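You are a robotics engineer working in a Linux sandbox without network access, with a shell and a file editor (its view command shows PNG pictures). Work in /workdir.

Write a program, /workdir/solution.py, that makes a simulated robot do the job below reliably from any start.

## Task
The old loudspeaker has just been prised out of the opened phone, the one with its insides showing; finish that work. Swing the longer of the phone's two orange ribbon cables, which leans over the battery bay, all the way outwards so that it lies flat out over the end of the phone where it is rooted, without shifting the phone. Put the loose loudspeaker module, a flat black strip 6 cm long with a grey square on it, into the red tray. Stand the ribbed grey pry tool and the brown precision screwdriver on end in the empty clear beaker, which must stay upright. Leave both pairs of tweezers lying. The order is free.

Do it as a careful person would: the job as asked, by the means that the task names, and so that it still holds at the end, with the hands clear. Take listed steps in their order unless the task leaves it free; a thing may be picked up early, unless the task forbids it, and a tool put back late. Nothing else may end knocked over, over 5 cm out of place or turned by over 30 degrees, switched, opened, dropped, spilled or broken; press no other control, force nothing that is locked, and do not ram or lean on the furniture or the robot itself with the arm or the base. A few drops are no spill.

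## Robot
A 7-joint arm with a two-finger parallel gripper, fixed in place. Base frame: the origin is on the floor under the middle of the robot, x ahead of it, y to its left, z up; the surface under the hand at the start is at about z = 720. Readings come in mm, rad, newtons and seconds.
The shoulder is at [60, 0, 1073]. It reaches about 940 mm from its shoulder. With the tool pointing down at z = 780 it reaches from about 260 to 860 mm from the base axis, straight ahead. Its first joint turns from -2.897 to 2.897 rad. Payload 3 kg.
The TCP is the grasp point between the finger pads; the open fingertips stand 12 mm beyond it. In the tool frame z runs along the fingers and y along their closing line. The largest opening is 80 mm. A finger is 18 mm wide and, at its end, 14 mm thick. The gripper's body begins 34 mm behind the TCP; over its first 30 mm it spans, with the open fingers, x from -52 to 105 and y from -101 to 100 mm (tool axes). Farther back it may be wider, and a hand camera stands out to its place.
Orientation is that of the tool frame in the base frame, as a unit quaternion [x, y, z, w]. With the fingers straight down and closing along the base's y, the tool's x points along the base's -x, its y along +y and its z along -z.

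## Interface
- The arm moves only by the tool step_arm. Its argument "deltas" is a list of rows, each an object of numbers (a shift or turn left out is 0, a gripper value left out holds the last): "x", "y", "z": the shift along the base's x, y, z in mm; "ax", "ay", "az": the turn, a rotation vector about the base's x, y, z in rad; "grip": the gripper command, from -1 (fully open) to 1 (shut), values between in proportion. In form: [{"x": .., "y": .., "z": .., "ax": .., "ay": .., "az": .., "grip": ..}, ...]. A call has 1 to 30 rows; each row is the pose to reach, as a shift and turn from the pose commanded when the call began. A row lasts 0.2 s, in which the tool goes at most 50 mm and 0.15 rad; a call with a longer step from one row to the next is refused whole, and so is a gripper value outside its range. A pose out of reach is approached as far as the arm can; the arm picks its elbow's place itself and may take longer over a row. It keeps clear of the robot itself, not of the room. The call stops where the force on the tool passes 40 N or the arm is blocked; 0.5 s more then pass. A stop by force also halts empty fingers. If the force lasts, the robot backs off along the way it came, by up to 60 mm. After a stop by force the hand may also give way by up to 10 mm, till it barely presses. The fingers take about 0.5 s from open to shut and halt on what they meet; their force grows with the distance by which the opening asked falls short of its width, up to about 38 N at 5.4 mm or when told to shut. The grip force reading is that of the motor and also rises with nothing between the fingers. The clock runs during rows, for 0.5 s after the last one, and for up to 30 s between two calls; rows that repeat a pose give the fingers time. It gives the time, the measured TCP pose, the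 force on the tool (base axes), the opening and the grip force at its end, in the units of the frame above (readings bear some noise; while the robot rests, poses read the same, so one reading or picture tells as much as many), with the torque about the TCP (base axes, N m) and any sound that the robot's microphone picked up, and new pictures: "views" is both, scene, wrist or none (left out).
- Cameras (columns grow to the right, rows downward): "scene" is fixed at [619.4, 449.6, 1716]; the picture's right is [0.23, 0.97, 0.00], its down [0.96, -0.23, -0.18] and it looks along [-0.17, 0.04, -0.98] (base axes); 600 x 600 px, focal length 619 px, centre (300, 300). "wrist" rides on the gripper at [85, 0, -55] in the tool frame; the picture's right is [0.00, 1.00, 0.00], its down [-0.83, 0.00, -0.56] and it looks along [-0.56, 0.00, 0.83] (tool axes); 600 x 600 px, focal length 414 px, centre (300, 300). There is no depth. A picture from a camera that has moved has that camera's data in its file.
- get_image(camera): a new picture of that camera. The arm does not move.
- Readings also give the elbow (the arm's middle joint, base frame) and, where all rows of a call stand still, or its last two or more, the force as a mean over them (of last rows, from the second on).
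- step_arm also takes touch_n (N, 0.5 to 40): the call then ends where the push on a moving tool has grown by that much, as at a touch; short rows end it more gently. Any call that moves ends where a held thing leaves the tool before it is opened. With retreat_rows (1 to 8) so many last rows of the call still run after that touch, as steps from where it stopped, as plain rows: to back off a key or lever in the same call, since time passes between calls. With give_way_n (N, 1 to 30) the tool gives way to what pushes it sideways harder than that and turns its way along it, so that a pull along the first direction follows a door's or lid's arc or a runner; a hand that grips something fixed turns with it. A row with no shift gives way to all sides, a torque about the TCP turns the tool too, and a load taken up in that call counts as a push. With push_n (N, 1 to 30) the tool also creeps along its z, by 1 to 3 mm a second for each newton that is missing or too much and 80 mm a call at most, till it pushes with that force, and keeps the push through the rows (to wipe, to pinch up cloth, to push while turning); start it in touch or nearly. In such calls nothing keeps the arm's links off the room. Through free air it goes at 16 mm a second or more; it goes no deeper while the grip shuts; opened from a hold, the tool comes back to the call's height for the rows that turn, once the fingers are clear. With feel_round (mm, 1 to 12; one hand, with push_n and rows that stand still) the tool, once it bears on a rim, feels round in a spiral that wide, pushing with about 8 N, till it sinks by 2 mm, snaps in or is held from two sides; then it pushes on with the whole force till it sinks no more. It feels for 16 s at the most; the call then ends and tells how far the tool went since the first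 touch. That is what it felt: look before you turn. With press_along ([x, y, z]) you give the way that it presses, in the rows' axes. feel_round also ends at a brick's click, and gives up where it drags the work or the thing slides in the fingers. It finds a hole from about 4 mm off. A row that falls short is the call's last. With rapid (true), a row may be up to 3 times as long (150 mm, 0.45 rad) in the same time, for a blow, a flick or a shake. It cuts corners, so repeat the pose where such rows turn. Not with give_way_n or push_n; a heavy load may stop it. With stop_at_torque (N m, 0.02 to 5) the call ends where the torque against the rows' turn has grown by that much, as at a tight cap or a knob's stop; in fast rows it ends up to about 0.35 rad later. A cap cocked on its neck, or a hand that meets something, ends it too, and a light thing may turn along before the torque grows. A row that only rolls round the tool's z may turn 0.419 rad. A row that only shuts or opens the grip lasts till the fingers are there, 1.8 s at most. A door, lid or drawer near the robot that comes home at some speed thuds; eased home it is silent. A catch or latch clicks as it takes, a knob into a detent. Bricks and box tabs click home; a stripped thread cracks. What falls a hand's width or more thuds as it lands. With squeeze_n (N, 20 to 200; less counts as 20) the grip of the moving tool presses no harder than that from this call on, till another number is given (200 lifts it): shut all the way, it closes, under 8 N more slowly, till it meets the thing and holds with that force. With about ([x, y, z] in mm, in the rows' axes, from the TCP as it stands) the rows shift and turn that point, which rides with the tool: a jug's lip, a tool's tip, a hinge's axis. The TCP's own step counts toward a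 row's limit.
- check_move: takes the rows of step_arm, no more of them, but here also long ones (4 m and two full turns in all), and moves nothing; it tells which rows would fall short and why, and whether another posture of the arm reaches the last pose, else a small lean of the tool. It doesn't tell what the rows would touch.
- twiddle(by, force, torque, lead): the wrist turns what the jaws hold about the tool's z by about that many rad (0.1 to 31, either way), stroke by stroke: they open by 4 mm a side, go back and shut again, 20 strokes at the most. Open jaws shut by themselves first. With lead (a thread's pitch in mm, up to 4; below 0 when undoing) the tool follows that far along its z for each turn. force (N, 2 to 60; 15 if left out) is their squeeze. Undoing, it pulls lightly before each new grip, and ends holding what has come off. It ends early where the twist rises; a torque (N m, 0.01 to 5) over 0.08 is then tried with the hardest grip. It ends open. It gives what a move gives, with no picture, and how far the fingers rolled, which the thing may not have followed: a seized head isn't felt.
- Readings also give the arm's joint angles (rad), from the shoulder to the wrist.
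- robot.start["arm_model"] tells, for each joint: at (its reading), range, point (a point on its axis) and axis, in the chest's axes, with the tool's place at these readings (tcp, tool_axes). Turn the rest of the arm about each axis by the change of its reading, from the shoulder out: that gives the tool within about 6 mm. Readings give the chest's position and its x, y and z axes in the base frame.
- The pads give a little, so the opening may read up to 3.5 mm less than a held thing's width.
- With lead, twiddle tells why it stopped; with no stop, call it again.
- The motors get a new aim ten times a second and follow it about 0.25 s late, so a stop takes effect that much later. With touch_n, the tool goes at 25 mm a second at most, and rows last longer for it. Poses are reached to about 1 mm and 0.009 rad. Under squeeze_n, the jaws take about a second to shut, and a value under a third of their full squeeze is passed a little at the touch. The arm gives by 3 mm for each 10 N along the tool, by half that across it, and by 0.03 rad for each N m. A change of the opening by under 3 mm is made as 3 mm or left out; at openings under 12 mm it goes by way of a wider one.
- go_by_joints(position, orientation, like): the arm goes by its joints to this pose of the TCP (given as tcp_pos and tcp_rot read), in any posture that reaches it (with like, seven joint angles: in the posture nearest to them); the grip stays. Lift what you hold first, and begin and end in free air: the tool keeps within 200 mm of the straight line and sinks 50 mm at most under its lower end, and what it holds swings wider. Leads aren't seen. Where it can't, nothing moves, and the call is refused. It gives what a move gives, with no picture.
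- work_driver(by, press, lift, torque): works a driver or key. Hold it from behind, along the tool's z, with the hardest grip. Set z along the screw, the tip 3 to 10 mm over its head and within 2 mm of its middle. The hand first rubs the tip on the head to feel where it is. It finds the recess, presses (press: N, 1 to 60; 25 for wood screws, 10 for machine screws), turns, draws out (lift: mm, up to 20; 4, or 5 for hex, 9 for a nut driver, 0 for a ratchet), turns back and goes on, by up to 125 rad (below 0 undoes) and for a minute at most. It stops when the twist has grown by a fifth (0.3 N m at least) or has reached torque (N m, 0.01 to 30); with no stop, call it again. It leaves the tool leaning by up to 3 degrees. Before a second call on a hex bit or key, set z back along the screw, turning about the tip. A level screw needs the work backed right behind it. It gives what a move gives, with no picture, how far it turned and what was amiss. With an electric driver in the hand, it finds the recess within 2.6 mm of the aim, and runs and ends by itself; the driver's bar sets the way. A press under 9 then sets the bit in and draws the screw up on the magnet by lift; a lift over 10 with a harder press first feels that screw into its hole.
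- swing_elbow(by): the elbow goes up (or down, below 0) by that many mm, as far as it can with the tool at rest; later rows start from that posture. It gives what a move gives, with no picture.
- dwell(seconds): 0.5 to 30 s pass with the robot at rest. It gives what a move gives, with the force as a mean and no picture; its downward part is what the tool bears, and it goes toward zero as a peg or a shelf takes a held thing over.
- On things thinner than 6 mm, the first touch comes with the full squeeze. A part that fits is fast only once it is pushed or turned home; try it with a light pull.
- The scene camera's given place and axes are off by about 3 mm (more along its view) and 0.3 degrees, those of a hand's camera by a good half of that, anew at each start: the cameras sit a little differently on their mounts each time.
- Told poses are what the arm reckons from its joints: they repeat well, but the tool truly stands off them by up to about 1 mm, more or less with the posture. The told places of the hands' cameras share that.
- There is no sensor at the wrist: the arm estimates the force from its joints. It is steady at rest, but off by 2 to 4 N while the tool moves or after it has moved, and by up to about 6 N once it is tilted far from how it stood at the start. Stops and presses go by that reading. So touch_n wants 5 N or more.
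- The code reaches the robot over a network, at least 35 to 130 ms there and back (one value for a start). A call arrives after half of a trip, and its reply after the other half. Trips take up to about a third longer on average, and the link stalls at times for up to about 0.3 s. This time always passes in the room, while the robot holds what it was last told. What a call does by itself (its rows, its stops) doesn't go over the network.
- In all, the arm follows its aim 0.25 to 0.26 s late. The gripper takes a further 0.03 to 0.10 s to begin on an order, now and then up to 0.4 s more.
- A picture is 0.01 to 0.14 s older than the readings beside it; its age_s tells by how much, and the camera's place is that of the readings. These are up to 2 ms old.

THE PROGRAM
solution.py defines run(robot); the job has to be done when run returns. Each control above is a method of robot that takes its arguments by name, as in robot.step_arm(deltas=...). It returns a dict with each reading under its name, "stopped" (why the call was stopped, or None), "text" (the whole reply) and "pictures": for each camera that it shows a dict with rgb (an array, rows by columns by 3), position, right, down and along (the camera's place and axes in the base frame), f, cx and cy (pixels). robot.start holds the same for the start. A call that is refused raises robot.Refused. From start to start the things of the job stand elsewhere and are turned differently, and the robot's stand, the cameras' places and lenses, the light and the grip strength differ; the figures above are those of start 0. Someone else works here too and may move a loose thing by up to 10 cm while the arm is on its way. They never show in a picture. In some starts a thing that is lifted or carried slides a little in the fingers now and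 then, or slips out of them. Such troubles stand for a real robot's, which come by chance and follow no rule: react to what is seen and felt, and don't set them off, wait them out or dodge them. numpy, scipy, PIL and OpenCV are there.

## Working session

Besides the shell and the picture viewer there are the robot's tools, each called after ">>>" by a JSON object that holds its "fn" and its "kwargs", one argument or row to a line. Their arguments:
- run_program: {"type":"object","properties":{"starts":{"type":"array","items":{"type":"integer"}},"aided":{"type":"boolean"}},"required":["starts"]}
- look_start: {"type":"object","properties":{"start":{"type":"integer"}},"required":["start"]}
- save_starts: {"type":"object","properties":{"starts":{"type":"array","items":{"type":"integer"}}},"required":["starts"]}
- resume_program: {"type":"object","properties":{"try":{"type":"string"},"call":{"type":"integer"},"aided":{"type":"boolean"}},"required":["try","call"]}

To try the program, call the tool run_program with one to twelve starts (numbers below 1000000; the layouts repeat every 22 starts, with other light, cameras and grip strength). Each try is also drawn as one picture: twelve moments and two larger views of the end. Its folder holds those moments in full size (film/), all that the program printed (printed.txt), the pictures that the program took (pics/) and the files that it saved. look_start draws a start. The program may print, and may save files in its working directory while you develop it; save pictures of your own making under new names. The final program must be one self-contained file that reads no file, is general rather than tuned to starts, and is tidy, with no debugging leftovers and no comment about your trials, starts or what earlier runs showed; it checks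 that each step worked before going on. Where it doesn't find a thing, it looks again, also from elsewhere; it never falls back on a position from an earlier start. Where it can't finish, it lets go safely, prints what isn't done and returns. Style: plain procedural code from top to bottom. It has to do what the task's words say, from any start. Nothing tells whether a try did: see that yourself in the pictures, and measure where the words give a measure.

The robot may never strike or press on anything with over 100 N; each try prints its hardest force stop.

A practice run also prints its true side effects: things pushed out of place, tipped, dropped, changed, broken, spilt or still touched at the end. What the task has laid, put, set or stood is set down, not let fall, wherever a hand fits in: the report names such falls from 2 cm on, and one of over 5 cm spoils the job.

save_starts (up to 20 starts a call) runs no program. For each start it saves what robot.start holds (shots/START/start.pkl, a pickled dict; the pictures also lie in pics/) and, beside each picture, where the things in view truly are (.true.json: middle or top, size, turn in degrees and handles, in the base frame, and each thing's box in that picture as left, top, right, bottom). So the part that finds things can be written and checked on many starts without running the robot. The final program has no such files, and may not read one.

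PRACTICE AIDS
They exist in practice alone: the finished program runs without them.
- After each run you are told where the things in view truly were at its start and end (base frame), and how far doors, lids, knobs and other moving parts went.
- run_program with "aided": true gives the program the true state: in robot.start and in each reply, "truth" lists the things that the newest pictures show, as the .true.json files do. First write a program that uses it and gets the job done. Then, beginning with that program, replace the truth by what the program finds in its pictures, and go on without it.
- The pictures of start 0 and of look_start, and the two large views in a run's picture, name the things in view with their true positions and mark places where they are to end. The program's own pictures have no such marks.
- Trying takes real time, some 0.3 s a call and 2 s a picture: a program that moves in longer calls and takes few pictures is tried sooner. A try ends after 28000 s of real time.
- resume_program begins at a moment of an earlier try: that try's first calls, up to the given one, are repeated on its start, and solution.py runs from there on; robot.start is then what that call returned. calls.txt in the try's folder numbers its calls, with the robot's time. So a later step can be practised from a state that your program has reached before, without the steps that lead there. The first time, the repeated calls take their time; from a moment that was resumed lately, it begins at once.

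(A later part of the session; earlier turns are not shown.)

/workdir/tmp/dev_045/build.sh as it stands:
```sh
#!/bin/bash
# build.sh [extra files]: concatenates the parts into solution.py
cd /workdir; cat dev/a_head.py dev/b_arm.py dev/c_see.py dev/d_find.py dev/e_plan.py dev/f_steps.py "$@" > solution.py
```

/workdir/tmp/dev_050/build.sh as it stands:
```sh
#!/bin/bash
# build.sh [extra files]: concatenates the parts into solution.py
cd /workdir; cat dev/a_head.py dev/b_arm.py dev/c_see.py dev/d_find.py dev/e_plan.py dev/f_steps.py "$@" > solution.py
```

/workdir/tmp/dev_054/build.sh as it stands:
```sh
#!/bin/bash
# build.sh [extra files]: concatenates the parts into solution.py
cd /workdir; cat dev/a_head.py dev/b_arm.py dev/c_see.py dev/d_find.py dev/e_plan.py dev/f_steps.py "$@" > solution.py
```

```bash
cd /workdir && sed -n 470,930p solution.py
```

```text
        cover = np.clip(along / scale + 0.5, 0, 1) * np.clip(across / scale + 0.5, 0, 1)
        paint += cover[..., None] * (colour - paint)
        weight = np.maximum(weight, np.clip((np.minimum(along, across) + margin) / scale, 0, 1))
        parts[cover >= 0.5] = 6 + number
    softness = 0.7 * (view.position[2] - TABLE) / view.f
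    return blur(paint * EMPHASIS, max(0.3, softness / scale)), weight.astype(np.float32), parts


def colours_at(view, shape, points):
    """The colours that a shape is matched with at a table of points, and how well each is seen."""
    layers = sample(view, points + UP * shape.height)
    if shape is TRAY:
        foot = sample(view, points + UP * 0.4 * shape.height)
        colours = (is_red(layers) & (is_red(foot) | (foot[..., 3] < 0.5)))[..., None] * RED
    else:
        colours = np.clip(layers[..., :3], [-1.3, -0.35, -0.2], [0.15, 0.3, 0.5])
        if shape is not PHONE:                    # the tray's floor counts as wood
            colours *= ~is_red(layers)[..., None]
        if shape is DRIVER:                       # steel tools beside it must not count against it
            colours *= ~((layers[..., :1] > -0.5) & (layers[..., 2:3] > 0.27))
    return (colours * EMPHASIS).astype(np.float32), 0.3 + 0.7 * layers[..., 3]


def guesses(view, shape, centre, half, count):
    """The places and headings within a square of the table at which the shape's stencil matches best."""
    own = grid((0, 0), np.hypot(*outline(shape)[1::2]) + 12, shape.scale)
    paint, weight, _ = stencil(view, shape, own[..., 0], own[..., 1], shape.scale)
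    rim = len(weight) // 2
    points = grid(centre, half + rim * shape.scale, shape.scale)
    colours, seen = colours_at(view, shape, points)
    size = [fft.next_fast_len(len(points), True)] * 2
    spectra = fft.rfft2(np.stack([*np.moveaxis(colours, 2, 0), (colours ** 2).sum(2), seen]), size)
    points = points[rim:-rim, rim:-rim]
    best, best_heading = np.zeros(points.shape[:2]), np.zeros(points.shape[:2])
    for heading in np.arange(0, 2 * np.pi, np.pi / 32):
        spin = cv2.getRotationMatrix2D((rim, rim), -np.degrees(heading), 1)
        turned, mask = (cv2.warpAffine(image, spin, weight.shape) for image in (paint, weight))
        kernel = np.stack([*np.moveaxis(turned, 2, 0), np.ones_like(mask), (turned ** 2).sum(2)]) * mask
        terms = spectra * fft.rfft2(kernel, size).conj()
        shared, total = fft.irfft2([terms[:3].sum(0), terms[3:].sum(0)], size)[:, :len(best), :len(best)]
        best_heading[shared > best * total] = heading
        best = np.maximum(best, shared / total)
    best *= blur(~is_clutter(sample(view, points)) | is_red(sample(view, points)), 45 / shape.scale) > 0.3
    found = []
    for _ in range(count):
        at = np.unravel_index(best.argmax(), best.shape)
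        found.append(SimpleNamespace(place=points[at], heading=best_heading[at]))
        best[np.linalg.norm(points - points[at], axis=2) < 30] = 0
    return found


def refine(view, shape, guess):
    """The best match near a guess, with a score up to 1 that needs every part of the shape to look right."""
    scale, (u0, u1, v0, v1) = shape.scale / 2.5, outline(shape)
    u, v = np.meshgrid(np.arange(u0 - 10, u1 + 10, scale), np.arange(v0 - 10, v1 + 10, scale))
    paint, weight, parts = stencil(view, shape, u, v, scale)
    own = np.dstack([u, v, 0 * u])

    def placed(change):
        return guess.place + [change[0], change[1], 0], guess.heading + change[2] / u1

    def shown(change):
        place, heading = placed(change)
        colours, seen = colours_at(view, shape, place + own @ turn(UP * heading).T)
        if shape in TOOLS and view.camera == "wrist":         # it may lie partly on something dark
            colours[(parts < 6) & (colours[..., 0] < -0.6)] *= 0.3
        return colours, seen

    def likeness(change):
        colours, seen = shown(change)
        total = (weight * ((colours ** 2).sum(2) + seen * (paint ** 2).sum(2))).sum()
        return 2 * (weight * (colours * paint).sum(2)).sum() / total

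    simplex = np.vstack([np.zeros(3), shape.scale * np.eye(3)])
    change = optimize.minimize(lambda values: -likeness(values), simplex[0], method="Nelder-Mead",
                               options=dict(initial_simplex=simplex, xatol=0.15, maxfev=150)).x
    colours, seen = shown(change)
    clear = (weight > 0.5) & (seen > 0.9)
    masks = [clear & (parts == number) for number in np.unique(parts[clear])]
    pattern = 0.0
    if len(masks) > 0.6 * parts.max():
        got, wanted = (np.array([image[mask].mean(0) for mask in masks]) for image in (colours, paint))
        got, wanted = got - got.mean(0), wanted - wanted.mean(0)
        pattern = max(0.0, 2 * (got * wanted).sum() / (got ** 2 + wanted ** 2).sum())
    place, heading = placed(change)
    return SimpleNamespace(place=place, heading=heading, score=likeness(change) * pattern ** 2)


def profile(shape, spacing):
    """Places along a round tool, with its radius and colour there."""
    u = np.arange(*outline(shape)[:2], spacing)
    radius, paint = np.zeros(len(u)), np.zeros((len(u), 3))
    for u0, u1, _, v1, colour in shape.patches:
        radius[(u >= u0) & (u < u1)], paint[(u >= u0) & (u < u1)] = v1, colour
    return u, radius, paint * EMPHASIS


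def soundness(view, shape, thing):
    """From 0 to 1: whether each long part of a round tool shows, with its own colour and between two edges."""
    marks, hidden = [1.0], 0
    for u0, u1, _, radius, colour in shape.patches:
        if u1 - u0 < 10 or radius < 3:
            continue
        across = np.arange(-radius - 4, radius + 4.1, 0.25)
        own = np.stack(np.broadcast_arrays(np.linspace(u0 + 3, u1 - 3, 24)[:, None], across, shape.middle), -1)
        cuts = sample(view, thing.place + own @ turn(UP * thing.heading).T)
        cuts = cuts[(cuts[..., 3] > 0.99).all(1), :, :3]
        if len(cuts) < 8:
            hidden += 1
            continue
        cut = np.median(cuts, 0)
        miss = np.median(cut[np.abs(across) < radius / 2], 0) - colour
        steps = np.linalg.norm((cut[6:] - cut[:-6]) * EMPHASIS, axis=1)
        marks += [2 - np.linalg.norm((miss - (0.15, 0, 0)) / (0.6, 0.054, 0.096)),
                  10 * min(steps[:24].max(), steps[-24:].max()) - 0.5]
    return max(0.0, min(*marks, 0.75 ** hidden))


def trace(view, shape, thing):
    """A round tool's place and heading, made exact by its two long edges and by the bands around it.

    Its colour and its rounded shading tell it from its shadow.
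    """
    u, radius, paint = profile(shape, 0.5)
    lines = np.array(list(product(np.arange(-9, 9.1, 0.25), np.arange(-0.12, 0.121, 0.004))))
    axes = lines[:, :1] + lines[:, 1:] * u

    def filtered(place, heading, ticks, rise, sigma, order):
        own = np.stack(np.broadcast_arrays(*ticks, shape.middle + rise), -1)
        layers = sample(view, place + own @ turn(UP * heading).T)
        seen = ndimage.minimum_filter(layers[..., 3], 9)[..., None] > 0.99
        return ndimage.gaussian_filter(layers[..., :3] * EMPHASIS, sigma + (0,), order + (0,)) * seen

    def beside(image, share):
        return image[np.arange(len(u)), np.rint(100 + 4 * (axes + share * radius)).astype(int).clip(0, 200)]

    strip = u[:, None], np.arange(-100, 101) / 4
    colours, slopes = (filtered(thing.place, thing.heading, strip, 0.0, (4, 1.5), (0, order)) for order in (0, 1))
    edges = np.linalg.norm(slopes, axis=2) ** 0.25
    shading = np.sign(slopes[..., 0]) * np.sqrt(np.abs(slopes[..., 0]))
    misfit = np.linalg.norm((colours - paint[:, None])[..., 1:], axis=2)
    sharpness = (beside(edges, -1) * beside(edges, 1)).sum(1)
    looks = (3 * (beside(shading, -0.6) - beside(shading, 0.6)) - sum(beside(misfit, k) for k in (-0.7, 0, 0.7))).sum(1)
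    rough = axes[(sharpness + 0.08 * looks).argmax()]
    offset, slope = lines[(sharpness * (np.abs(axes - rough).max(1) < 3)).argmax()]
    place, heading = thing.place + offset * level(thing.heading + np.pi / 2), thing.heading + slope
    shifts = np.arange(-8, 8.1, 0.25)
    bands = filtered(place, heading, (u[:, None] + shifts, 0.0), 0.9 * radius[:, None], (2, 0), (1, 0))
    wanted = ndimage.gaussian_filter1d(paint, 2, axis=0, order=1)
    shift = shifts[(bands * wanted[:, None]).sum((0, 2)).argmax()]
    return SimpleNamespace(place=place + shift * level(heading), heading=heading, score=thing.score)


def blade_shows(view, thing):
    """Up to 1: how clearly a line, however thin, runs on where the pry tool's blade should be."""
    u, v = np.meshgrid(np.arange(60, 72.0), np.arange(-6, 6.1, 0.5))
    layers = sample(view, thing.place + np.dstack([u, v, 0 * u + PRY.middle]) @ turn(UP * thing.heading).T)
    cut = np.median(layers[..., :3], 1) * EMPHASIS
    contrast = np.linalg.norm(cut[7:-7] - (cut[0] + cut[-1]) / 2, axis=1).max()
    return min(contrast / 0.4, 1.0) if (layers[..., 3] > 0.99).all() else 0.5


def search(view, shape, centre, half, count=1):
    """The likeliest places for a thing within a square of the table, best first."""
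    if shape is BEAKER:
        return search_beaker(view, centre, half, count)
    found = []
    for guess in guesses(view, shape, centre, half, 1 if shape is TRAY else 4 + int(half / 60)):
        thing = refine(view, shape, guess)
        if shape is PRY:                          # but for the blade, its two ends look alike
            turned = SimpleNamespace(place=guess.place - 23 * level(guess.heading), heading=guess.heading + np.pi)
            thing = max(thing, refine(view, shape, turned), key=lambda way: way.score * (4 + blade_shows(view, way)))
        if shape in TOOLS and view.camera == "wrist":         # close by, the tweezers can be told from the tools
            thing = trace(view, shape, thing)
            thing.score *= max(soundness(view, shape, thing) ** 2, 0.2)
        found.append(thing)
    found.sort(key=lambda thing: -thing.score)
    return [thing for k, thing in enumerate(found)
            if all(np.linalg.norm(thing.place - better.place) > 30 for better in found[:k])][:count]


def beaker_scores(view, places, gap):
    """How well the faint edges of the beaker's foot and rim show, for each of the places."""
    ring = np.column_stack([np.cos(np.arange(48) * np.pi / 24), np.sin(np.arange(48) * np.pi / 24), np.zeros(48)])
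    eye = view.position
    smooth = blur(view.layers, max(0.6, 0.4 * gap * view.f / (eye[2] - TABLE)))
    light = np.where(is_clutter(smooth) | (smooth[..., 3] < 0.99), np.nan, smooth[..., 0]).astype(np.float32)
    shades, tints = [], []
    for side in (-gap, gap):
        offsets = np.vstack([ring * (BEAKER_FOOT + side), ring * (BEAKER_RADIUS + 0.8 * side) + UP * BEAKER_HEIGHT])
        points = places[:, None] + offsets
        rays = (points - eye)[..., :2] / (eye[2] - points[..., 2:])
        spans = [np.linalg.norm(eye[:2] + rays * (eye[2] - TABLE - share * BEAKER_HEIGHT) - places[:, None, :2], axis=2)
                 - BEAKER_FOOT - share * (BEAKER_RADIUS - BEAKER_FOOT) for share in (0, 0.25, 0.5, 0.75, 1)]
        tints.append((np.min(spans, 0) < 0) & (np.max(spans, 0) > 0))
        shades.append(np.where(sample(view, points)[..., 3] > 0.99, sample(view, points, light), np.nan))
    expected = tints[1].astype(float) - tints[0]
    step = np.nan_to_num(np.clip((shades[0] - shades[1]) / 0.08, -1, 1))
    return (expected * step).sum(1) / np.maximum(np.abs(expected).sum(1), 48)


def search_beaker(view, centre, half, count=1):
    """The likeliest places for the beaker, best first."""
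    points = grid(centre, half, 3.5)
    layers = sample(view, points)
    places = points[blur(~is_clutter(layers) * layers[..., 3], 7) > 0.4]
    if not len(places):
        return [SimpleNamespace(place=np.array(centre), heading=0.0, score=0.0)]
    scores = np.hstack([beaker_scores(view, places[k:k + 5000], 3.0) for k in range(0, len(places), 5000)])
    nudges = np.array([(a, b, 0) for a, b in product(np.arange(-3, 3.1, 0.5), repeat=2)])
    found = []
    for _ in range(count):
        guess = places[scores.argmax()]
        fine = beaker_scores(view, guess + nudges, 2.5)
        close = fine >= fine.max() - 0.03
        found.append(SimpleNamespace(place=guess + nudges[close].mean(0), heading=0.0, score=fine.max()))
        scores[np.linalg.norm(places - guess, axis=1) < 50] = -1
    return sorted(found, key=lambda beaker: -beaker.score)


def walls_show(view, beaker):
    """Up to 1: how clearly the beaker's two walls, or from above the halves of its rim, show where they should be."""
    places = grid(beaker.place, 8, 0.5).reshape(-1, 1, 3)
    x, y, _ = np.moveaxis(view.position - places, 2, 0)
    if np.hypot(x, y).min() > BEAKER_RADIUS:
        heights, around = np.arange(12, BEAKER_HEIGHT - 2, 2.0)[:, None], np.arccos(BEAKER_RADIUS / np.hypot(x, y))
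    else:
        heights, around = BEAKER_HEIGHT, np.linspace(0, np.pi, 90)
    radii = np.interp(heights, (0, BEAKER_HEIGHT), (BEAKER_FOOT, BEAKER_RADIUS))
    smooth = blur(view.layers, 1.5)
    scores = []
    for side in (-1, 1):
        angle = np.arctan2(y, x) + side * around
        outward = np.dstack([np.cos(angle), np.sin(angle), 0 * angle])
        inner, outer = (sample(view, places + outward * (radii + gap) + UP * heights, smooth) for gap in (-1.2, 1.2))
        seen = (inner[..., 3] > 0.99) & (outer[..., 3] > 0.99) & (outer[..., 0] > -0.7)
        step = np.clip((outer[..., 0] - inner[..., 0]) / 0.06, -1, 1)
        scores.append((step * seen).sum(1) / np.maximum(seen.sum(1), 15))
    return np.minimum(*scores).max()


def standing(view, shape, beaker):
    """The best match for a tool on end in the beaker: points along its axis, and how clearly it shows."""
    u, radius, paint = profile(shape, 4.0)
    feet = grid(beaker.place, 35, 5.0).reshape(-1, 3)
    feet = feet[np.linalg.norm(feet - beaker.place, axis=1) < 34] + BEAKER_FLOOR * UP
    rests = np.array([beaker.place + reach * level(angle) + 108 * UP
                      for reach, angle in product((26, 33), np.arange(0, 2 * np.pi, 0.07))])
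    ways = (rests[:, None] - feet).reshape(-1, 1, 3)
    ways /= np.linalg.norm(ways, axis=2, keepdims=True)
    axes = np.tile(feet, (len(rests), 1))[:, None] + ways * (outline(shape)[1] - u[:, None])
    sights = (axes - view.position) / np.linalg.norm(axes - view.position, axis=2, keepdims=True)
    sides = np.cross(ways, sights)
    sideways = np.linalg.norm(sides, axis=2, keepdims=True) + 1e-6
    smooth = blur(view.layers[..., :3] * EMPHASIS, 1.5)
    middle = sample(view, axes, smooth)
    fitting = np.exp(-((middle - paint - TINT * EMPHASIS) ** 2 * [0.7, 3, 5]).sum(2))
    left, right = (np.linalg.norm(sample(view, axes + sides / sideways * way * 0.6 * radius[:, None], smooth)
                                  - sample(view, axes + sides / sideways * way * (radius[:, None] + 2), smooth), axis=2)
                   for way in (1, -1))
    evidence = fitting * np.minimum(np.minimum(left, right) / 0.4, 1) * np.minimum(sideways[..., 0] / 0.3, 1)
    scores = evidence[:, radius > 3].mean(1)
    return SimpleNamespace(axis=axes[scores.argmax()], score=scores.max())


# ---------------------------------------------------------------- finding things

def look(job, target, height, facing=None):
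    """Takes a picture of the target with the hand camera; False if the arm can't get there."""
    pose = look_from(job, target, height, facing)
    if pose:
        travel(job, *pose)
        job.view = take(job, "wrist")
    return bool(pose)


def inspect(job, shape, target):
    """Looks down on the target with the hand camera; the thing, if it shows near there."""
    target = np.array([target[0], target[1], TABLE])
    for _ in range(2):
        if not look(job, target, 360 if shape is TRAY else 250):
            return None
        thing = search(job.view, shape, target, 130)[0]
        miss = np.linalg.norm(thing.place - target)
        if thing.score < 0.6 * shape.least or miss < 45:
            break
        target = thing.place
    return thing if thing.score >= shape.least * (0.8 if miss < 6 else 1) else None


def places_to_look(job, shape, hint):
    """Where the thing should be, then where the scene camera suggests, then all over the bench."""
    if hint is not None:
        yield hint
    for guess in search(job.scene, shape, job.middle, BENCH, 5):
        if guess.score > 0.15:
            yield guess.place
    spots = grid(job.middle, BENCH, 20.0)
    layers = sample(job.scene, spots)
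    pieces = ndimage.label(blur(~is_clutter(layers) * layers[..., 3], 2) > 0.45)[0]
    spots = spots[pieces == 1 + np.bincount(pieces.ravel())[1:].argmax()]
    reach = np.linalg.norm((spots - job.shoulder)[:, :2], axis=1)
    targets = spots[(reach > 330) & (reach < 880) & (distance_on(job.bulky, spots) > 80)]
    unseen = np.linalg.norm(targets[:, None] - spots[reach < 920], axis=2) < 140
    while unseen.sum(1).max(initial=0) > 20:
        best = unseen.sum(1).argmax()
        yield targets[best]
        unseen = unseen[:, ~unseen[best]]


def locate(job, shape, hint=None):
    for target in places_to_look(job, shape, hint):
        thing = inspect(job, shape, target)
        if thing:
            if shape is not TRAY and outside(TRAY, job.tray, thing.place) < 0:
                thing.place = thing.place + TRAY_FLOOR * UP
            return thing
    raise RuntimeError(f"the {shape.name} is nowhere to be seen")


def own_coordinates(thing, points):
    return (points - thing.place) @ turn(UP * thing.heading)


def outside(shape, thing, points):
    """How far points lie outside the thing's outline, seen from above."""
    u0, u1, v0, v1 = outline(shape)
    own = own_coordinates(thing, points)
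    return np.maximum(np.maximum(u0 - own[..., 0], own[..., 0] - u1), np.maximum(v0 - own[..., 1], own[..., 1] - v1))


def chart(mask, points):
    """A map of the distance from the marked ones among a grid's points."""
    scale = points[0, 1, 0] - points[0, 0, 0]
    field = ndimage.distance_transform_edt(~mask) - ndimage.distance_transform_edt(mask)
    return SimpleNamespace(corner=points[0, 0, :2], scale=scale, field=scale * field if mask.any() else field + 999)


def distance_on(plan, points):
    cells = np.rint((points[..., :2] - plan.corner) / plan.scale).astype(int).clip(0, len(plan.field) - 1)
    return plan.field[cells[..., 1], cells[..., 0]]


def chart_bench(job, shape, thing):
    """Charts all that is broader than a phone or out of sight, leaving out a thing known to be flat.

    That is where nothing should fall. It is also taken to stand high, except past a bare edge of the bench.
    """
    points = grid(job.middle, BENCH + 100, 2.5)

    def grown(mask, by):
        return chart(mask, points).field < by

    levels = []
    unknown = (outside(TRAY, job.tray, points) > 15) & (outside(PHONE, job.phone, points) > 15)
    for height in (BULKY_HEIGHT / 2, BULKY_HEIGHT):
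        layers = sample(job.scene, points + height * UP)
        behind = points + height * UP + (points + height * UP - job.eye) * height / (job.eye[2] - TABLE - height)
        mask = (is_clutter(layers) | (layers[..., 3] < 0.9)) & unknown & (outside(shape, thing, behind) > 7)
        mask = grown(grown(blur(mask, 0.8) > 0.45, 15), -15)
        holes = ndimage.label(~mask)[0]
        levels.append(mask | (np.bincount(holes.ravel())[holes] < 800))
    mask = levels[0] & levels[1]
    pieces = ndimage.label(~mask)[0]
    bench = pieces == 1 + np.bincount(pieces.ravel())[1:].argmax()
    corners = cv2.convexHull(np.argwhere(bench)[:, ::-1].astype(np.int32))
    hull = cv2.fillConvexPoly(np.zeros(mask.shape, np.uint8), corners, 1) > 0
    past_edge = chart(bench, points).field < np.clip(chart(hull, points).field, 0, 200) + 15
    high = mask & ~(past_edge & (layers[..., 3] > 0.9) & ~grown(hull, -15))
    job.brink, job.bulky = (chart(grown(grown(area, -25), 27) & grown(grown(area, -44), 75), points)
                            for area in (mask, high))


def chart_flat(job, shape, thing):
    """Everything that lies about the thing, from the hand camera where it has a good view."""
    points = grid(thing.place, 390, 1.5)
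    near, far = sample(job.view, points + 3 * UP), sample(job.scene, points + 3 * UP)
    close = (near[..., 3] > 0.99) & (np.linalg.norm((points - job.view.position)[..., :2], axis=2) < 240)
    close &= sample(job.view, points, job.view.glare) < 0.3
    layers = np.where(close[..., None], near, far)
    mask = blur(is_clutter(layers) | (layers[..., 3] < 0.99), 0.8) > 0.45
    light = blur(job.view.layers[..., 0], 0.7)
    specks = cv2.morphologyEx(light, cv2.MORPH_BLACKHAT, np.ones((27, 27), np.uint8)) > 0.56
    specks = sample(job.view, points + UP, cv2.dilate(specks.astype(np.float32), np.ones((5, 5), np.uint8))) > 0.5
    away = (outside(shape, thing, points) > 4) & (outside(TRAY, job.tray, points) > 0)
    return chart((mask | ndimage.binary_dilation(specks & close & ~mask & away)) & away, points)


def draw_back(job):
    """Folds the arm, and swings it as far aside as it takes to give the scene camera a free view."""
    options = []
    for swing in (0, -0.3, 0.3, -0.6, 0.6, -0.9, -1.2):
        heading = bearing(job.middle - job.shoulder) + swing
        place = job.shoulder + 330 * level(heading) - 60 * UP
        rays = place + np.outer((0, 300), UP) - job.eye
        hidden = job.eye + rays * (TABLE - job.eye[2]) / rays[:, 2:]
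        room = np.linalg.norm(hidden - job.middle, axis=1).min()
        options.append((max(0, 370 - room) + 150 * abs(swing), place, hand_axes(heading)))
    travel(job, *min(options, key=lambda option: option[0])[1:])


def survey(job):
    """Charts the beaker, the tray and whatever else stands high."""
    draw_back(job)
    job.scene = take(job, "scene")
    job.scene.position = job.scene.position + job.scene_shift
    job.tray = search(job.scene, TRAY, job.middle, BENCH)[0]
    seen = search(job.scene, BEAKER, job.middle, BENCH)[0]
    if job.beaker is None or np.linalg.norm(seen.place - job.beaker.place) > 6:
        job.beaker = locate(job, BEAKER, seen.place)
        shift = job.beaker.place - seen.place
        if np.linalg.norm(shift) < 16:            # the scene camera sits a little off its told place
            job.scene_shift = job.scene_shift + shift
            job.scene.position = job.scene.position + shift
            job.tray.place = job.tray.place + shift
    if job.tray.score < TRAY.least:
        job.tray = locate(job, TRAY)
    job.phone = search(job.scene, PHONE, job.middle, BENCH)[0]
    chart_bench(job, PHONE, job.phone)


# ---------------------------------------------------------------- choosing poses

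def gaps(job, points):
    """How far points are from the beaker, the tray, bulky things, those if very tall, and flat things."""
    height = points[..., 2] - TABLE
    radius = np.linalg.norm((points - job.beaker.place)[..., :2], axis=-1)
    wall = np.interp(height, (0, BEAKER_HEIGHT), (BEAKER_FOOT, BEAKER_RADIUS)) - 2
    bulky = distance_on(job.bulky, points)
    sideways = (np.maximum(radius - BEAKER_RADIUS, wall - radius), np.abs(outside(TRAY, job.tray, points) + 4) - 4,
                bulky, bulky, distance_on(job.flat, points))
    tops = (BEAKER_HEIGHT, TRAY_HEIGHT, BULKY_HEIGHT, 160, 9)
    return np.stack([np.where((side > 0) & (height > top), np.hypot(side, height - top), np.maximum(side, height - top))
                     for side, top in zip(sideways, tops)], -1)


def crowding(least_gaps):
    """The cost of coming that near to each kind of thing; meeting the beaker or the tray is out of the question."""
    costs = np.maximum(0, [10, 8, 7, 0, 2] - least_gaps) ** 2 * [0.15, 0.12, 0.08, 0.0002, 0.15]
    return costs.sum(-1) + 99 * (least_gaps[..., :2] < (0.5, 2)).any(-1)


def strain(job, joints):
    """The cost of postures with the elbow folded tightly or the hand rolled nearly to its end."""
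    roll = np.abs(joints[..., 6] - job.model["range"][6].mean())
    return 4 * (np.maximum(0, joints[..., 3] - 2.5) + np.maximum(0, roll - 2.4))


def cheapest(job, options, load_margin=0.0):
    """Of options with poses, an opening and a cost, the best that the arm reaches with hand, load and forearm clear.

    After a failure, places that were tried before cost more, and tighter places are taken into account.
    """
    starts = np.array([option.poses[0][0] for option in options])
    repeats = (np.linalg.norm(starts[:, None] - job.tried, axis=2) < 7).sum(1)
    for option, count in zip(options, repeats):
        option.cost += 2.0 * count
    options = sorted(options, key=lambda option: option.cost)
    best, best_cost = None, 16.0 + 2.0 * repeats.max() + 6.0 * job.attempt
    for first in range(0, len(options), 150):
        batch = [option for option in options[first:first + 150] if option.cost < best_cost]
```

```bash
cd /workdir && sed -n 930,1370p solution.py
```

```text
        batch = [option for option in options[first:first + 150] if option.cost < best_cost]
        if not batch:
            break
        places, frames = (np.array([[pose[k] for pose in option.poses] for option in batch]) for k in (0, 1))
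        to_base = np.swapaxes(frames, 2, 3)
        hands = np.array([hand_shape(option.opening) for option in batch])
        least = gaps(job, places[:, :, None] + hands[:, None] @ to_base).min((1, 2))
        if len(job.load):
            loads = places[:, :1, None] + job.load @ to_base[:, :1]
            least = np.minimum(least, gaps(job, loads).min((1, 2)) - load_margin)
        over_table = (places[:, :, None] + HAND_BODY @ to_base)[..., 2].min((1, 2)) - TABLE
        costs = [option.cost for option in batch] + crowding(least) + 0.3 * np.maximum(0, 8 - over_table) ** 2
        hopeful = np.flatnonzero(costs < best_cost)
        if not len(hopeful):
            continue
        joints, reached = postures(job, places[hopeful].reshape(-1, 3), frames[hopeful].reshape(-1, 3, 3))
        elbow, wrist, flange = np.moveaxis(forward(job, joints)[2][:, (3, 5, 6)], 1, 0)
        arm = np.stack([flange] + [wrist + (elbow - wrist) * share for share in (0, 0.15, 0.3, 0.5)], 1)
        arm = (arm[:, :, None] + 65 * np.vstack([np.eye(3), -np.eye(3)])).reshape(len(hopeful), -1, 3)
        joints = joints.reshape(len(hopeful), -1, 7)
        leaps = np.abs(np.diff(joints, axis=1)).max((1, 2), initial=0)
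        carry = 0.7 * np.maximum(0, np.abs(joints[:, 0] - job.joints).max(1) - 2) * bool(job.width)
        costs = (costs[hopeful] + crowding(gaps(job, arm).min(1) - [10, 10, 10, 10, 20]) + strain(job, joints).max(1)
                 + carry + 99 * (~reached.reshape(len(hopeful), -1).all(1) | (leaps > 3.0)))
        if costs.min() < best_cost:
            best, best_cost = batch[hopeful[costs.argmin()]], costs.min()
    check(best, "there is no room for the hand")
    job.tried = np.vstack([job.tried, best.poses[0][0]])
    return best


def carried(pose, thing, to):
    """The pose after moving along with a thing from one place and heading to another."""
    spin = turn(UP * (to.heading - thing.heading))
    return to.place + spin @ (pose[0] - thing.place), spin @ pose[1]


def grasp_pose(spot, frame, opening, height):
    """The pose with the fingertips on the table in which the pads meet a thing of that height at the spot."""
    lowest = (hand_shape(opening)[:2 * len(FINGER)] @ frame[2]).min()
    pad = PAD @ frame.T
    miss = np.abs(pad[:, 2] - lowest - height)
    contact = pad[miss < miss.min() + 0.7].mean(0)
    return spot - [contact[0], contact[1], lowest], frame


def speaker_grasps(thing):
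    """Ways to take the loudspeaker by its sides or ends; only a nearly upright hand fits into the tray.

    Fingers that close on it askew turn it as they close, which works best when they stand upright.
    """
    options = []
    for quarter, skew, lean in product(range(4), np.arange(-6, 7) * 0.125, np.arange(-0.87, 0.6, 0.087)):
        if quarter % 2 and abs(skew) > 0.4:
            continue
        width = 59.0 if quarter % 2 else SPEAKER.width
        opening = min(width + 14 + 30 * abs(skew), 79.0)
        frame = hand_axes(thing.heading + quarter * np.pi / 2 + skew, lean)
        place = grasp_pose(thing.place, frame, opening, SPEAKER.middle)[0]
        cost = 2 * abs(lean) + abs(skew) * (4 + 20 * abs(lean)) + quarter % 2
        options += [SimpleNamespace(poses=[(place + hold * level(thing.heading), frame)], opening=opening, width=width,
                                    cost=cost + 0.03 * abs(hold), final=abs(lean) < 0.36)
                    for hold in ((0,) if quarter % 2 or abs(skew) > 0.3 else SPEAKER.holds)]
    return options


def tool_grasps(shape, thing, draw=0.0):
    """Ways to take a tool, then drawing it back; only a slanting hold near its top can stand it in the beaker."""
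    along = level(thing.heading)
    options = []
    for side, lean, roll in product((0, np.pi), np.arange(-0.87, 0.6, 0.087), np.arange(-5, 6) * 0.047):
        opening = shape.width + max(7.5, 13 - 50 * abs(roll))
        bite = shape.middle - (opening / 2 + 14) * abs(roll)
        if bite < 1.2:
            continue
        frame = hand_axes(thing.heading + side, lean, roll)
        place = grasp_pose(thing.place, frame, opening, shape.middle)[0]
        forwards = np.arcsin(frame[:, 2] @ along)
        for hold in shape.holds:
            final = hold <= shape.top and forwards > 0.5 and bite > 4
            cost = 0.4 * (shape.middle - bite) + 0.3 * max(0, abs(hold + 12) - 42)        # the ends are a last resort
            if final:
                cost += 3 * abs(forwards - 0.76) + 0.05 * abs(hold - shape.holds[0])
            else:
                cost += abs(lean) + 0.01 * abs(hold + 15)
            poses = [(place + hold * along, frame)]
            if draw:
                poses.append((place + (hold - draw) * along + (1 + 15 * abs(roll)) * UP,
                              hand_axes(thing.heading + side, lean, 1.6 * roll)))
            options.append(SimpleNamespace(poses=poses, opening=opening, width=shape.width, cost=cost, final=final))
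    return options


def grasps(job, shape, thing):
    """Ways to take a thing; the pry tool is drawn out from under whatever lies on its blade."""
    if shape is SPEAKER:
        return speaker_grasps(thing)
    blade = thing.place + np.outer((55, 65, 75), level(thing.heading))
    return tool_grasps(shape, thing, 24.0 if shape is PRY and distance_on(job.flat, blade).min() < 14 else 0.0)


def choose_drag(job, shape, thing):
    """Poses in which an edge of the shut fingertips bears across a thing and draws it lengthwise into the open."""
    along = level(thing.heading)
    options = []
    for stroke in (-90, -60, -35, 35, 60, 90):
        shift = stroke / 2 if shape is SPEAKER else stroke            # the flat strip slips under the fingers
        track = thing.place + np.outer(outline(shape)[stroke > 0] + np.linspace(0.1, 1, 20) * shift, along)
        room, clearance = gaps(job, thing.place + shift * along)[:3].min(), gaps(job, track).min(0)
        blocked = clearance[:2].min() < 0 or distance_on(job.brink, track).min() < 10
        cost = 0.05 * max(0, 120 - room) + 0.3 * np.clip(5 - clearance[4], 0, 15) + 99 * blocked
        for skew, lean in product(ALL_ROUND, (0, -0.25, 0.25, -0.5, 0.5, -0.75)):
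            if shape is SPEAKER or not lean or abs(np.cos(skew)) > 0.45:
                frame = hand_axes(thing.heading + skew, lean)
                place = grasp_pose(thing.place + 2 * shape.middle * UP, frame, 0.0, 0.0)[0]
                options += [SimpleNamespace(poses=[(place + (hold + k * stroke) * along, frame) for k in (0, 0.5, 1)],
                                            cost=cost + abs(lean) + 0.02 * hold * np.sign(stroke), opening=0.0,
                                            place=thing.place + shift * along) for hold in shape.holds]
    return cheapest(job, options)


def choose_free_spot(job, shape, thing, grasp):
    """A pose that lays the held thing on bare wood, where a final grasp has room."""
    spots = grid(thing.place, 330, 15.0).reshape(-1, 3)
    spots = spots[(gaps(job, spots)[:, 0] > 40) & (outside(TRAY, job.tray, spots) > 40)]
    spots = spots[distance_on(job.flat, spots) > 12]
    u0, u1, v0, v1 = outline(shape)
    footprint = block((u0, u1), (v0, v1), (0, 0), 5)
    regrasp = min(grasps(job, shape, thing), key=lambda option: (not option.final, option.cost)).poses[0]
    options = []
    for twist in ALL_ROUND - np.pi:
        room = distance_on(job.flat, spots[:, None] + footprint @ turn(UP * (thing.heading + twist)).T).min(1)
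        costs = (0.012 * np.maximum(0, 26 - room) ** 2 + 0.004 * np.linalg.norm(spots - thing.place, axis=1)
                 + 0.3 * abs(twist))
        for k in np.flatnonzero(room > 4):
            to = SimpleNamespace(place=spots[k], heading=thing.heading + twist)
            options.append(SimpleNamespace(poses=[carried(grasp.poses[0], thing, to), carried(regrasp, thing, to)],
                                           opening=grasp.width + 14, cost=costs[k], place=to.place))
    check(options, "there is no free spot on the table")
    return cheapest(job, options)


def choose_spot_in_tray(job, thing, grasp):
    """A pose that lays the held loudspeaker on the tray's floor.

    Best is one that is reached low over the rim, and in which the wrist dips over nothing but the open bench.
    """
    options = []
    for along, across, twist in product((0, -25, 25, -55, 55), (0, -25, 25, -50, 50), ALL_ROUND):
        spot = job.tray.place + turn(UP * job.tray.heading) @ [along, across, TRAY_FLOOR]
        place, frame = carried(grasp.poses[0], thing, SimpleNamespace(place=spot, heading=job.tray.heading + twist))
        fall = (skimming(job, place, frame, thinning=3) - place)[2]
        cost = (0.006 * np.hypot(along, across) + 0.1 * np.linalg.norm(turn_between(job.frame, frame))
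                + 0.015 * fall + 1.5 * (fall > TRAY_HEIGHT + 4))
        for tilt in (0, 0.15, 0.3):
            tilted = turn(np.cross(level(bearing(spot - job.shoulder)), UP) * tilt) @ frame
            lowest = (np.vstack([job.load, hand_shape(grasp.width)]) @ tilted[2]).min()
            pose = np.array([*place[:2], spot[2] - lowest]), tilted
            wrist = pose[0] + WRIST @ tilted.T
            dip = ((CEILING + 45 - wrist[:, 2]) * (distance_on(job.brink, wrist) < 35)).max()
            options.append(SimpleNamespace(poses=[pose], opening=grasp.width + 12, cost=cost + 10 * tilt + 0.08 * dip))
    return cheapest(job, options, load_margin=10.0)


def choose_spot_in_beaker(job, foot, down):
    """A pose that holds the tool on end in the beaker, leaning a little away from the hand.

    The tool's lower end and its direction are given in the tool frame.
    """
    taken = job.beaker.place + np.vstack([np.zeros((0, 3)), *job.stood.values()])
    across = UP - down[2] * down
    across /= np.linalg.norm(across)
    own = np.column_stack([down, across, np.cross(down, across)])
    options = []
    for heading, tilt in product(ALL_ROUND, (0.08, 0.16, 0.24)):
        ahead = level(heading)
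        left = np.cross(UP, ahead)
        frame = turn(left * tilt) @ np.column_stack([-UP, ahead, -left]) @ own.T
        aside = np.linalg.norm(turn_between(job.frame, frame))
        for back, side, drop in product((4, 11, 18), (0, -15, 15) if len(taken) else (0,), (0, 4, 8, 11, 14, 17, 24)):
            spot = job.beaker.place - back * ahead + side * left + (BEAKER_FLOOR + drop) * UP
            shaft = spot + np.outer((0, 40, 80, 120), ahead * tilt)
            near = np.linalg.norm((taken[:, None] - shaft)[..., :2], axis=2).min(initial=99)
            cost = 0.4 * drop + 0.02 * back + 0.15 * aside + 0.03 * max(0, 17 - near) ** 2
            poses = [(at - frame @ foot, frame) for at in (spot, np.array([*spot[:2], CEILING + 20]))]
            options.append(SimpleNamespace(poses=poses, cost=cost, drop=drop, opening=20.0))
    return cheapest(job, options, load_margin=5.0)


def cable_point(phone, angle, radius):
    """A point of the straight cable when it stands at that angle from lying flat outwards."""
    own = np.stack([np.cos(angle), 0.15 + 0.12 * np.cos(angle), np.sin(angle)], -1) * np.expand_dims(radius, -1)
    return phone.place + (HINGE + own) @ turn(UP * phone.heading).T


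def sweep_pose(phone, degrees, radius, lean, roll, spin, last_spin):
    """The pose of the shut fingers at a point of the sweep. They start out slanting and end upright."""
    share = np.clip((150 - degrees) / 75, 0, 1)
    frame = (hand_axes(phone.heading + np.pi, -lean * (1 - share), roll * (1 - share))
             @ turn(UP * (spin + (last_spin - spin) * share)))
    return cable_point(phone, np.radians(degrees), radius) - 12 * frame[:, 2], frame


def choose_sweep(job, phone):
    """Poses that slip the fingertips under the cable's free end, swing it over and smooth it down."""
    arc = [(165, 102), (162, 89)] + [(a, np.interp(a, (0, 30, 90, 160), (46, 55, 72, 76))) for a in range(160, 0, -6)]
    arc.append((1, 46))
    options = []
    for lean, roll, spin, extra in product((0.7, 0.58, 0.46, 0.34), (0, -0.2, 0.2, -0.4, 0.4),
                                           (0, -0.4, 0.4, -0.8, 0.8), (0, -0.5, 0.5, -1.0, 1.0)):
        hand = lean, roll, spin, spin + extra
        options.append(SimpleNamespace(poses=[sweep_pose(phone, *arc[k], *hand) for k in (0, 2, 5, 9, 14, 22, -1)],
                                       cost=10 * (0.7 - lean) + 4 * abs(roll) + 2.5 * abs(spin) + 0.5 * abs(extra),
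                                       opening=0.0, hand=hand))
    hand = cheapest(job, options).hand
    return [sweep_pose(phone, *station, *hand) for station in arc]


# ---------------------------------------------------------------- the steps

def confirm(job, shape, thing):
    """The thing as the hand camera sees it from close by, which must be where it was."""
    job.view = take(job, "wrist")
    seen = refine(job.view, shape, thing)
    if shape in TOOLS:
        seen = trace(job.view, shape, seen)
    shows = (seen.score > 0.6 * shape.least and np.linalg.norm(seen.place - thing.place) < 7
             and abs(seen.heading - thing.heading) < 0.08)
    doubt(job, shows, thing.place, f"the {shape.name} does not show where it was")
    return seen if shows else thing


def swing_cable(job, shape):
    job.phone = locate(job, shape, job.phone.place)
    job.flat = chart_flat(job, shape, job.phone)
    poses = choose_sweep(job, job.phone)
    travel(job, poses[0][0] + 60 * UP, poses[0][1], opening=0.0)
    confirm(job, shape, job.phone)
    check(move(job, *poses[0], pace=8.0), "the fingers did not get to the cable")
    way = path(poses, 8.0)
    check(follow(job, way[:-4]), "the fingers were stopped on their way round")
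    follow(job, path(way[-5:], 1.5), touch_n=6)
    move(job, job.place + 40 * UP, pace=10.0)


def cable_angle(job, shape):
    """The angle in degrees by which the long cable stands up from lying flat outwards.

    It is judged from the side, and from other sides if glare hides its colour.
    """
    angles, radii = np.meshgrid(np.arange(-14, 171, 1.0), np.arange(30, 86, 2.0), indexing="ij")
    for aside in (-1.57, 1.57, -2.2, 0.95):
        if look(job, cable_point(job.phone, 0.0, 30.0), 230, facing=job.phone.heading + aside):
            phone = search(job.view, shape, job.phone.place, 130)[0]
            orange = is_orange(sample(job.view, cable_point(phone, np.radians(angles), radii))).mean(1)
            if phone.score > 0.4 * shape.least and orange.max() > 0.6:
                job.phone = phone
                return angles[orange > orange.max() - 0.1, 0].mean()
    raise RuntimeError("the cable does not show stretched out")


def check_cable(job, shape):
    check(cable_angle(job, shape) < 7, "the cable does not lie flat")


def pick_up(job, shape, thing, grasp):
    """Takes the thing and lifts it a little; returns it and the grasp as they were just before."""
    travel(job, grasp.poses[0][0] + 60 * UP, grasp.poses[0][1], grasp.opening)
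    seen = confirm(job, shape, thing)
    grasp.poses = [carried(pose, thing, seen) for pose in grasp.poses]
    place, frame = grasp.poses[0]
    move(job, place + 60 * UP, frame)
    check(lower(job, place, 4.0) < min(2.5 + 4 * job.attempt, 13), "the fingers met something above the table")
    grip(job, 0.0)
    check(abs(job.opening - grasp.width + 1.0) < 4.5 and not job.reply["stopped"],
          f"the fingers did not close on the {shape.name}")
    if shape in TOOLS and (job.place + job.frame @ job.camera_at)[2] > TABLE + 35:        # unless it is seen end on
        view = take(job, "wrist")                 # it may have been slid along between the open fingers
        doubt(job, soundness(view, shape, trace(view, shape, seen)) > 0.3, seen.place, f"the {shape.name} has shifted")
    u0, u1, v0, v1 = outline(shape)
    body = block((u0, u1), (v0, v1), (0, 2 * shape.middle), 8) @ turn(UP * seen.heading).T
    job.load, job.width = (seen.place + body - job.place) @ job.frame, job.opening
    job.origin = grasp.poses[0] = job.place, job.frame
    for place, frame in grasp.poses[1:]:
        check(move(job, place, frame, pace=4.0), f"the {shape.name} is caught")
        job.origin = job.place, job.frame
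    move(job, job.place + 25 * UP, pace=6.0)
    return seen


def let_go(job, opening):
    """Opens the fingers and lifts the hand straight off."""
    job.load, job.width = np.zeros((0, 3)), 0.0
    grip(job, opening)
    move(job, job.place + 30 * UP, pace=6.0)


def lay_down(job, place, frame):
    travel(job, place + 30 * UP, frame)
    check(lower(job, place, 8.0) < 8, "something is in the way where it was to be laid")
    move(job, job.place + 1.2 * UP)
    let_go(job, job.width + 13)


def drag(job, shape, thing):
    """Draws a thing out of a corner where the hand can't grasp it; returns where it should lie now."""
    plan = choose_drag(job, shape, thing)
    place, frame = plan.poses[0]
    travel(job, place + 55 * UP, frame, plan.opening)
    confirm(job, shape, thing)
    check(lower(job, place, 4.0) < 4, f"the fingers met something above the {shape.name}")
    move(job, job.place + plan.poses[-1][0] - place, pace=5.0, push_n=5, press_along=[0, 0, -1])
    move(job, job.place + 30 * UP, pace=6.0)
    return plan.place


def fetch(job, shape):
    """Gets the thing into a final grasp, by way of a free spot on the table if it lies awkwardly."""
    for detour in (3.0, 7.0, 9.0):
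        thing = locate(job, shape, job.hints.pop(shape.name, None))
        chart_bench(job, shape, thing)
        job.flat = chart_flat(job, shape, thing)
        options = grasps(job, shape, thing)
        for option in options:
            option.cost += 0 if option.final else detour
        try:
            grasp = cheapest(job, options)
        except RuntimeError:
            if job.attempt < 2 or outside(TRAY, job.tray, thing.place) < 0:
                raise
            job.hints[shape.name] = drag(job, shape, thing)
            continue
        thing = pick_up(job, shape, thing, grasp)
        if grasp.final:
            return thing, grasp
        spot = choose_free_spot(job, shape, thing, grasp)
        lay_down(job, *spot.poses[0])
        job.hints[shape.name] = spot.place
    raise RuntimeError(f"no good hold on the {shape.name}")


def stow_speaker(job, shape):
    job.tray = locate(job, TRAY, job.tray.place)
    thing, grasp = fetch(job, shape)
    job.flat = NOTHING
    lay_down(job, *choose_spot_in_tray(job, thing, grasp).poses[0])


def check_speaker(job, shape):
    job.tray = locate(job, TRAY, job.tray.place)
    seen = search(job.view, shape, job.tray.place, 110)[0]
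    check(seen.score > shape.least and outside(TRAY, job.tray, seen.place) < -10,
          f"the {shape.name} is not in the tray")


def stand_tool(job, shape):
    thing, grasp = fetch(job, shape)
    place, frame = grasp.poses[0]
    down = level(thing.heading) @ frame
    foot = (thing.place + shape.middle * UP - place) @ frame + outline(shape)[1] * down
    job.flat = NOTHING
    spot = choose_spot_in_beaker(job, foot, down)
    place, frame = spot.poses[0]
    travel(job, place + 45 * UP, frame)
    walls = walls_show(take(job, "wrist"), job.beaker)
    doubt(job, walls > 0.3, job.beaker.place, "the beaker does not show around the tool")
    check(lower(job, place, 0.0 if spot.drop else 6.0) < 12, f"the {shape.name} does not go down into the beaker")
    let_go(job, spot.opening)


def check_tool(job, shape):
    """Looks into the beaker, from above and if need be from three sides."""
    job.stood.pop(shape.name, None)
    job.beaker = locate(job, BEAKER, job.beaker.place)
    for facing in (None, np.pi, np.pi / 2, 0.0):
        if facing is None or look(job, job.beaker.place + 50 * UP, 220, facing=facing):
            seen = standing(job.view, shape, job.beaker)
            if seen.score > (0.45 if facing is None else 0.55):
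                job.stood[shape.name] = seen.axis - job.beaker.place
                return
    raise RuntimeError(f"the {shape.name} does not stand in the beaker")


def put_back(job):
    lay_down(job, *job.origin)


def free_hand(job):
    """Sets down what is still held right where the hand is, and opens the fingers."""
    if job.width:
        job.width = 0.0
        lower(job, np.array([*job.place[:2], TABLE + 12]), 0.0)
    let_go(job, min(max(job.opening + 6, 22.0), 80.0))


def succeeds(job, action, *arguments):
    """Runs an action, and tells its trouble if there is any."""
    try:
        action(job, *arguments)
    except Exception as trouble:
        print(f"{action.__name__}: {trouble}")
        return False
    return True


def accomplish(job, shape, step, verify):
    """Tries a step until its result is seen to hold."""
    for job.attempt in range(6):
        if succeeds(job, survey) and not succeeds(job, step, shape):
            if job.opening < job.width - 4:
                job.width, job.hints[shape.name] = 0.0, job.place
            if not (job.width and succeeds(job, put_back)):
                succeeds(job, free_hand)
        if job.phone and succeeds(job, verify, shape):
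            return True
    return False


def run(robot):
    model = {key: np.array(value, float) for key, value in robot.start["arm_model"].items()}
    chest = np.array(robot.start["chest position"], float)
    camera = robot.start["pictures"]["scene"]
    eye, sight = np.array(camera["position"], float), np.array(camera["along"], float)
    job = SimpleNamespace(robot=robot, model=model, chest=chest, shoulder=chest + model["point"][1], eye=eye,
                          middle=eye + sight * (TABLE - eye[2]) / sight[2], scene_shift=np.zeros(3),
                          camera_at=CAMERA_AT, beaker=None, phone=None, load=np.zeros((0, 3)), width=0.0,
                          bulky=NOTHING, hints={}, stood={}, tried=np.zeros((0, 3)), doubted={})
    note(job, robot.start)
    job.camera_at = camera_place(job, robot.start["pictures"]["wrist"])
    steps = (("lay the ribbon cable out flat", PHONE, swing_cable, check_cable),
             ("put the loudspeaker into the tray", SPEAKER, stow_speaker, check_speaker),
             ("stand the screwdriver in the beaker", DRIVER, stand_tool, check_tool),
             ("stand the pry tool in the beaker", PRY, stand_tool, check_tool))
    for _, shape, step, verify in steps:
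        accomplish(job, shape, step, verify)
    undone = [title for title, shape, step, verify in steps
              if not (job.phone and succeeds(job, verify, shape) or accomplish(job, shape, step, verify))]
    succeeds(job, move, raised(job, job.place, job.frame))
    print("Not done: " + "; ".join(undone) if undone else "All done.")
```

```bash
cd /workdir && cp solution.py tmp/solution_064.py && rm -rf tmp/dev_064 && cp -r dev tmp/dev_064 && dev/build.sh dev/y_debug.py && wc -l solution.py
```

```text
1446 solution.py
```

>>> {"fn": "run_program", "kwargs": {
  "starts": [1060]
}}

```text
start 1060: the program ran to its end; ended at 360 s after 142 calls; force stops 0; side effects: none; picture: runs/065_start1060/film.png
truly, at the start (base frame, mm): wide orange flat cable middle [421.0, 400.0, 734.0], turned to 158.0 degrees (shut 0.0, open 180.0); old loudspeaker module middle [537.0, 450.0, 722.0], turned -90.0 degrees; red job tray middle [661.0, 235.0, 745.0], turned 94.0 degrees; ribbed pry tool middle [401.0, 635.0, 724.0], turned 171.0 degrees; clear water beaker middle [627.0, 497.0, 778.0], turned -66.0 degrees; precision screwdriver middle [439.0, 594.0, 726.0], turned -37.0 degrees
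truly, at the end (base frame, mm): wide orange flat cable middle [426.0, 366.0, 727.0], turned to 1.1 degrees (shut 0.0, open 180.0); old loudspeaker module middle [661.0, 234.0, 726.0], turned -146.0 degrees; red job tray middle [661.0, 235.0, 745.0], turned 94.0 degrees; ribbed pry tool middle [653.0, 566.0, 794.0], turned 135.0 degrees; clear water beaker middle [641.0, 562.0, 778.0], turned -66.0 degrees; precision screwdriver middle [636.0, 562.0, 770.0], turned -34.0 degrees; swivel cap middle [662.0, 543.0, 818.0], turned to -2.3 degrees (shut 0.0, open 360.0); blue flux box middle [561.0, 644.0, 750.0], turned -46.0 degrees; white pry card middle [519.0, 563.0, 720.0], turned -90.0 degrees; wipes box middle [602.0, 705.0, 761.0], turned -47.0 degrees; solder paste box middle [529.0, 663.0, 738.0], turned -115.0 degrees; clear parts tub middle [560.0, 698.0, 750.0], turned -46.0 degrees; black port tester middle [602.0, 705.0, 736.0], turned -44.0 degrees; sim eject pin middle [467.0, 606.0, 720.0], turned -90.0 degrees; navy tin lid middle [499.0, 683.0, 736.0], turned -90.0 degrees; amber heat tape roll middle [533.0, 708.0, 740.0], turned -90.0 degrees
truly, parts that move: wide orange flat cable turns from 0 (shut) to 180 (open) degrees: 158 at the start, 1.1 to 158 on the way, 1.1 at the end; old phone battery pull tab turns from -9 (shut) to 180 (open) degrees: -9 at the start, -9 to -9 on the way, -9 at the end; short brown flat cable turns from 0 (shut) to 100 (open) degrees: -0 at the start, -0 to -0 on the way, -0 at the end; wide cable middle turns from -25 (shut) to 1 (open) degrees: -7.1 at the start, -25 to -1.8 on the way, -1.8 at the end; wide cable plug turns from -25 (shut) to 1 (open) degrees: -11 at the start, -25 to -6.6 on the way, -6.6 at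 the end; ports drawer slides from 0 (shut) to 105 (open) mm: 0 at the start, 0 to 0 on the way, 0 at the end; cameras drawer slides from 0 (shut) to 105 (open) mm: 0 at the start, 0 to 0 on the way, 0 at the end; swivel cap turns from 0 (shut) to 360 (open) degrees: 0 at the start, -15.4 to 8.1 on the way, -2.3 at the end
All done.
```

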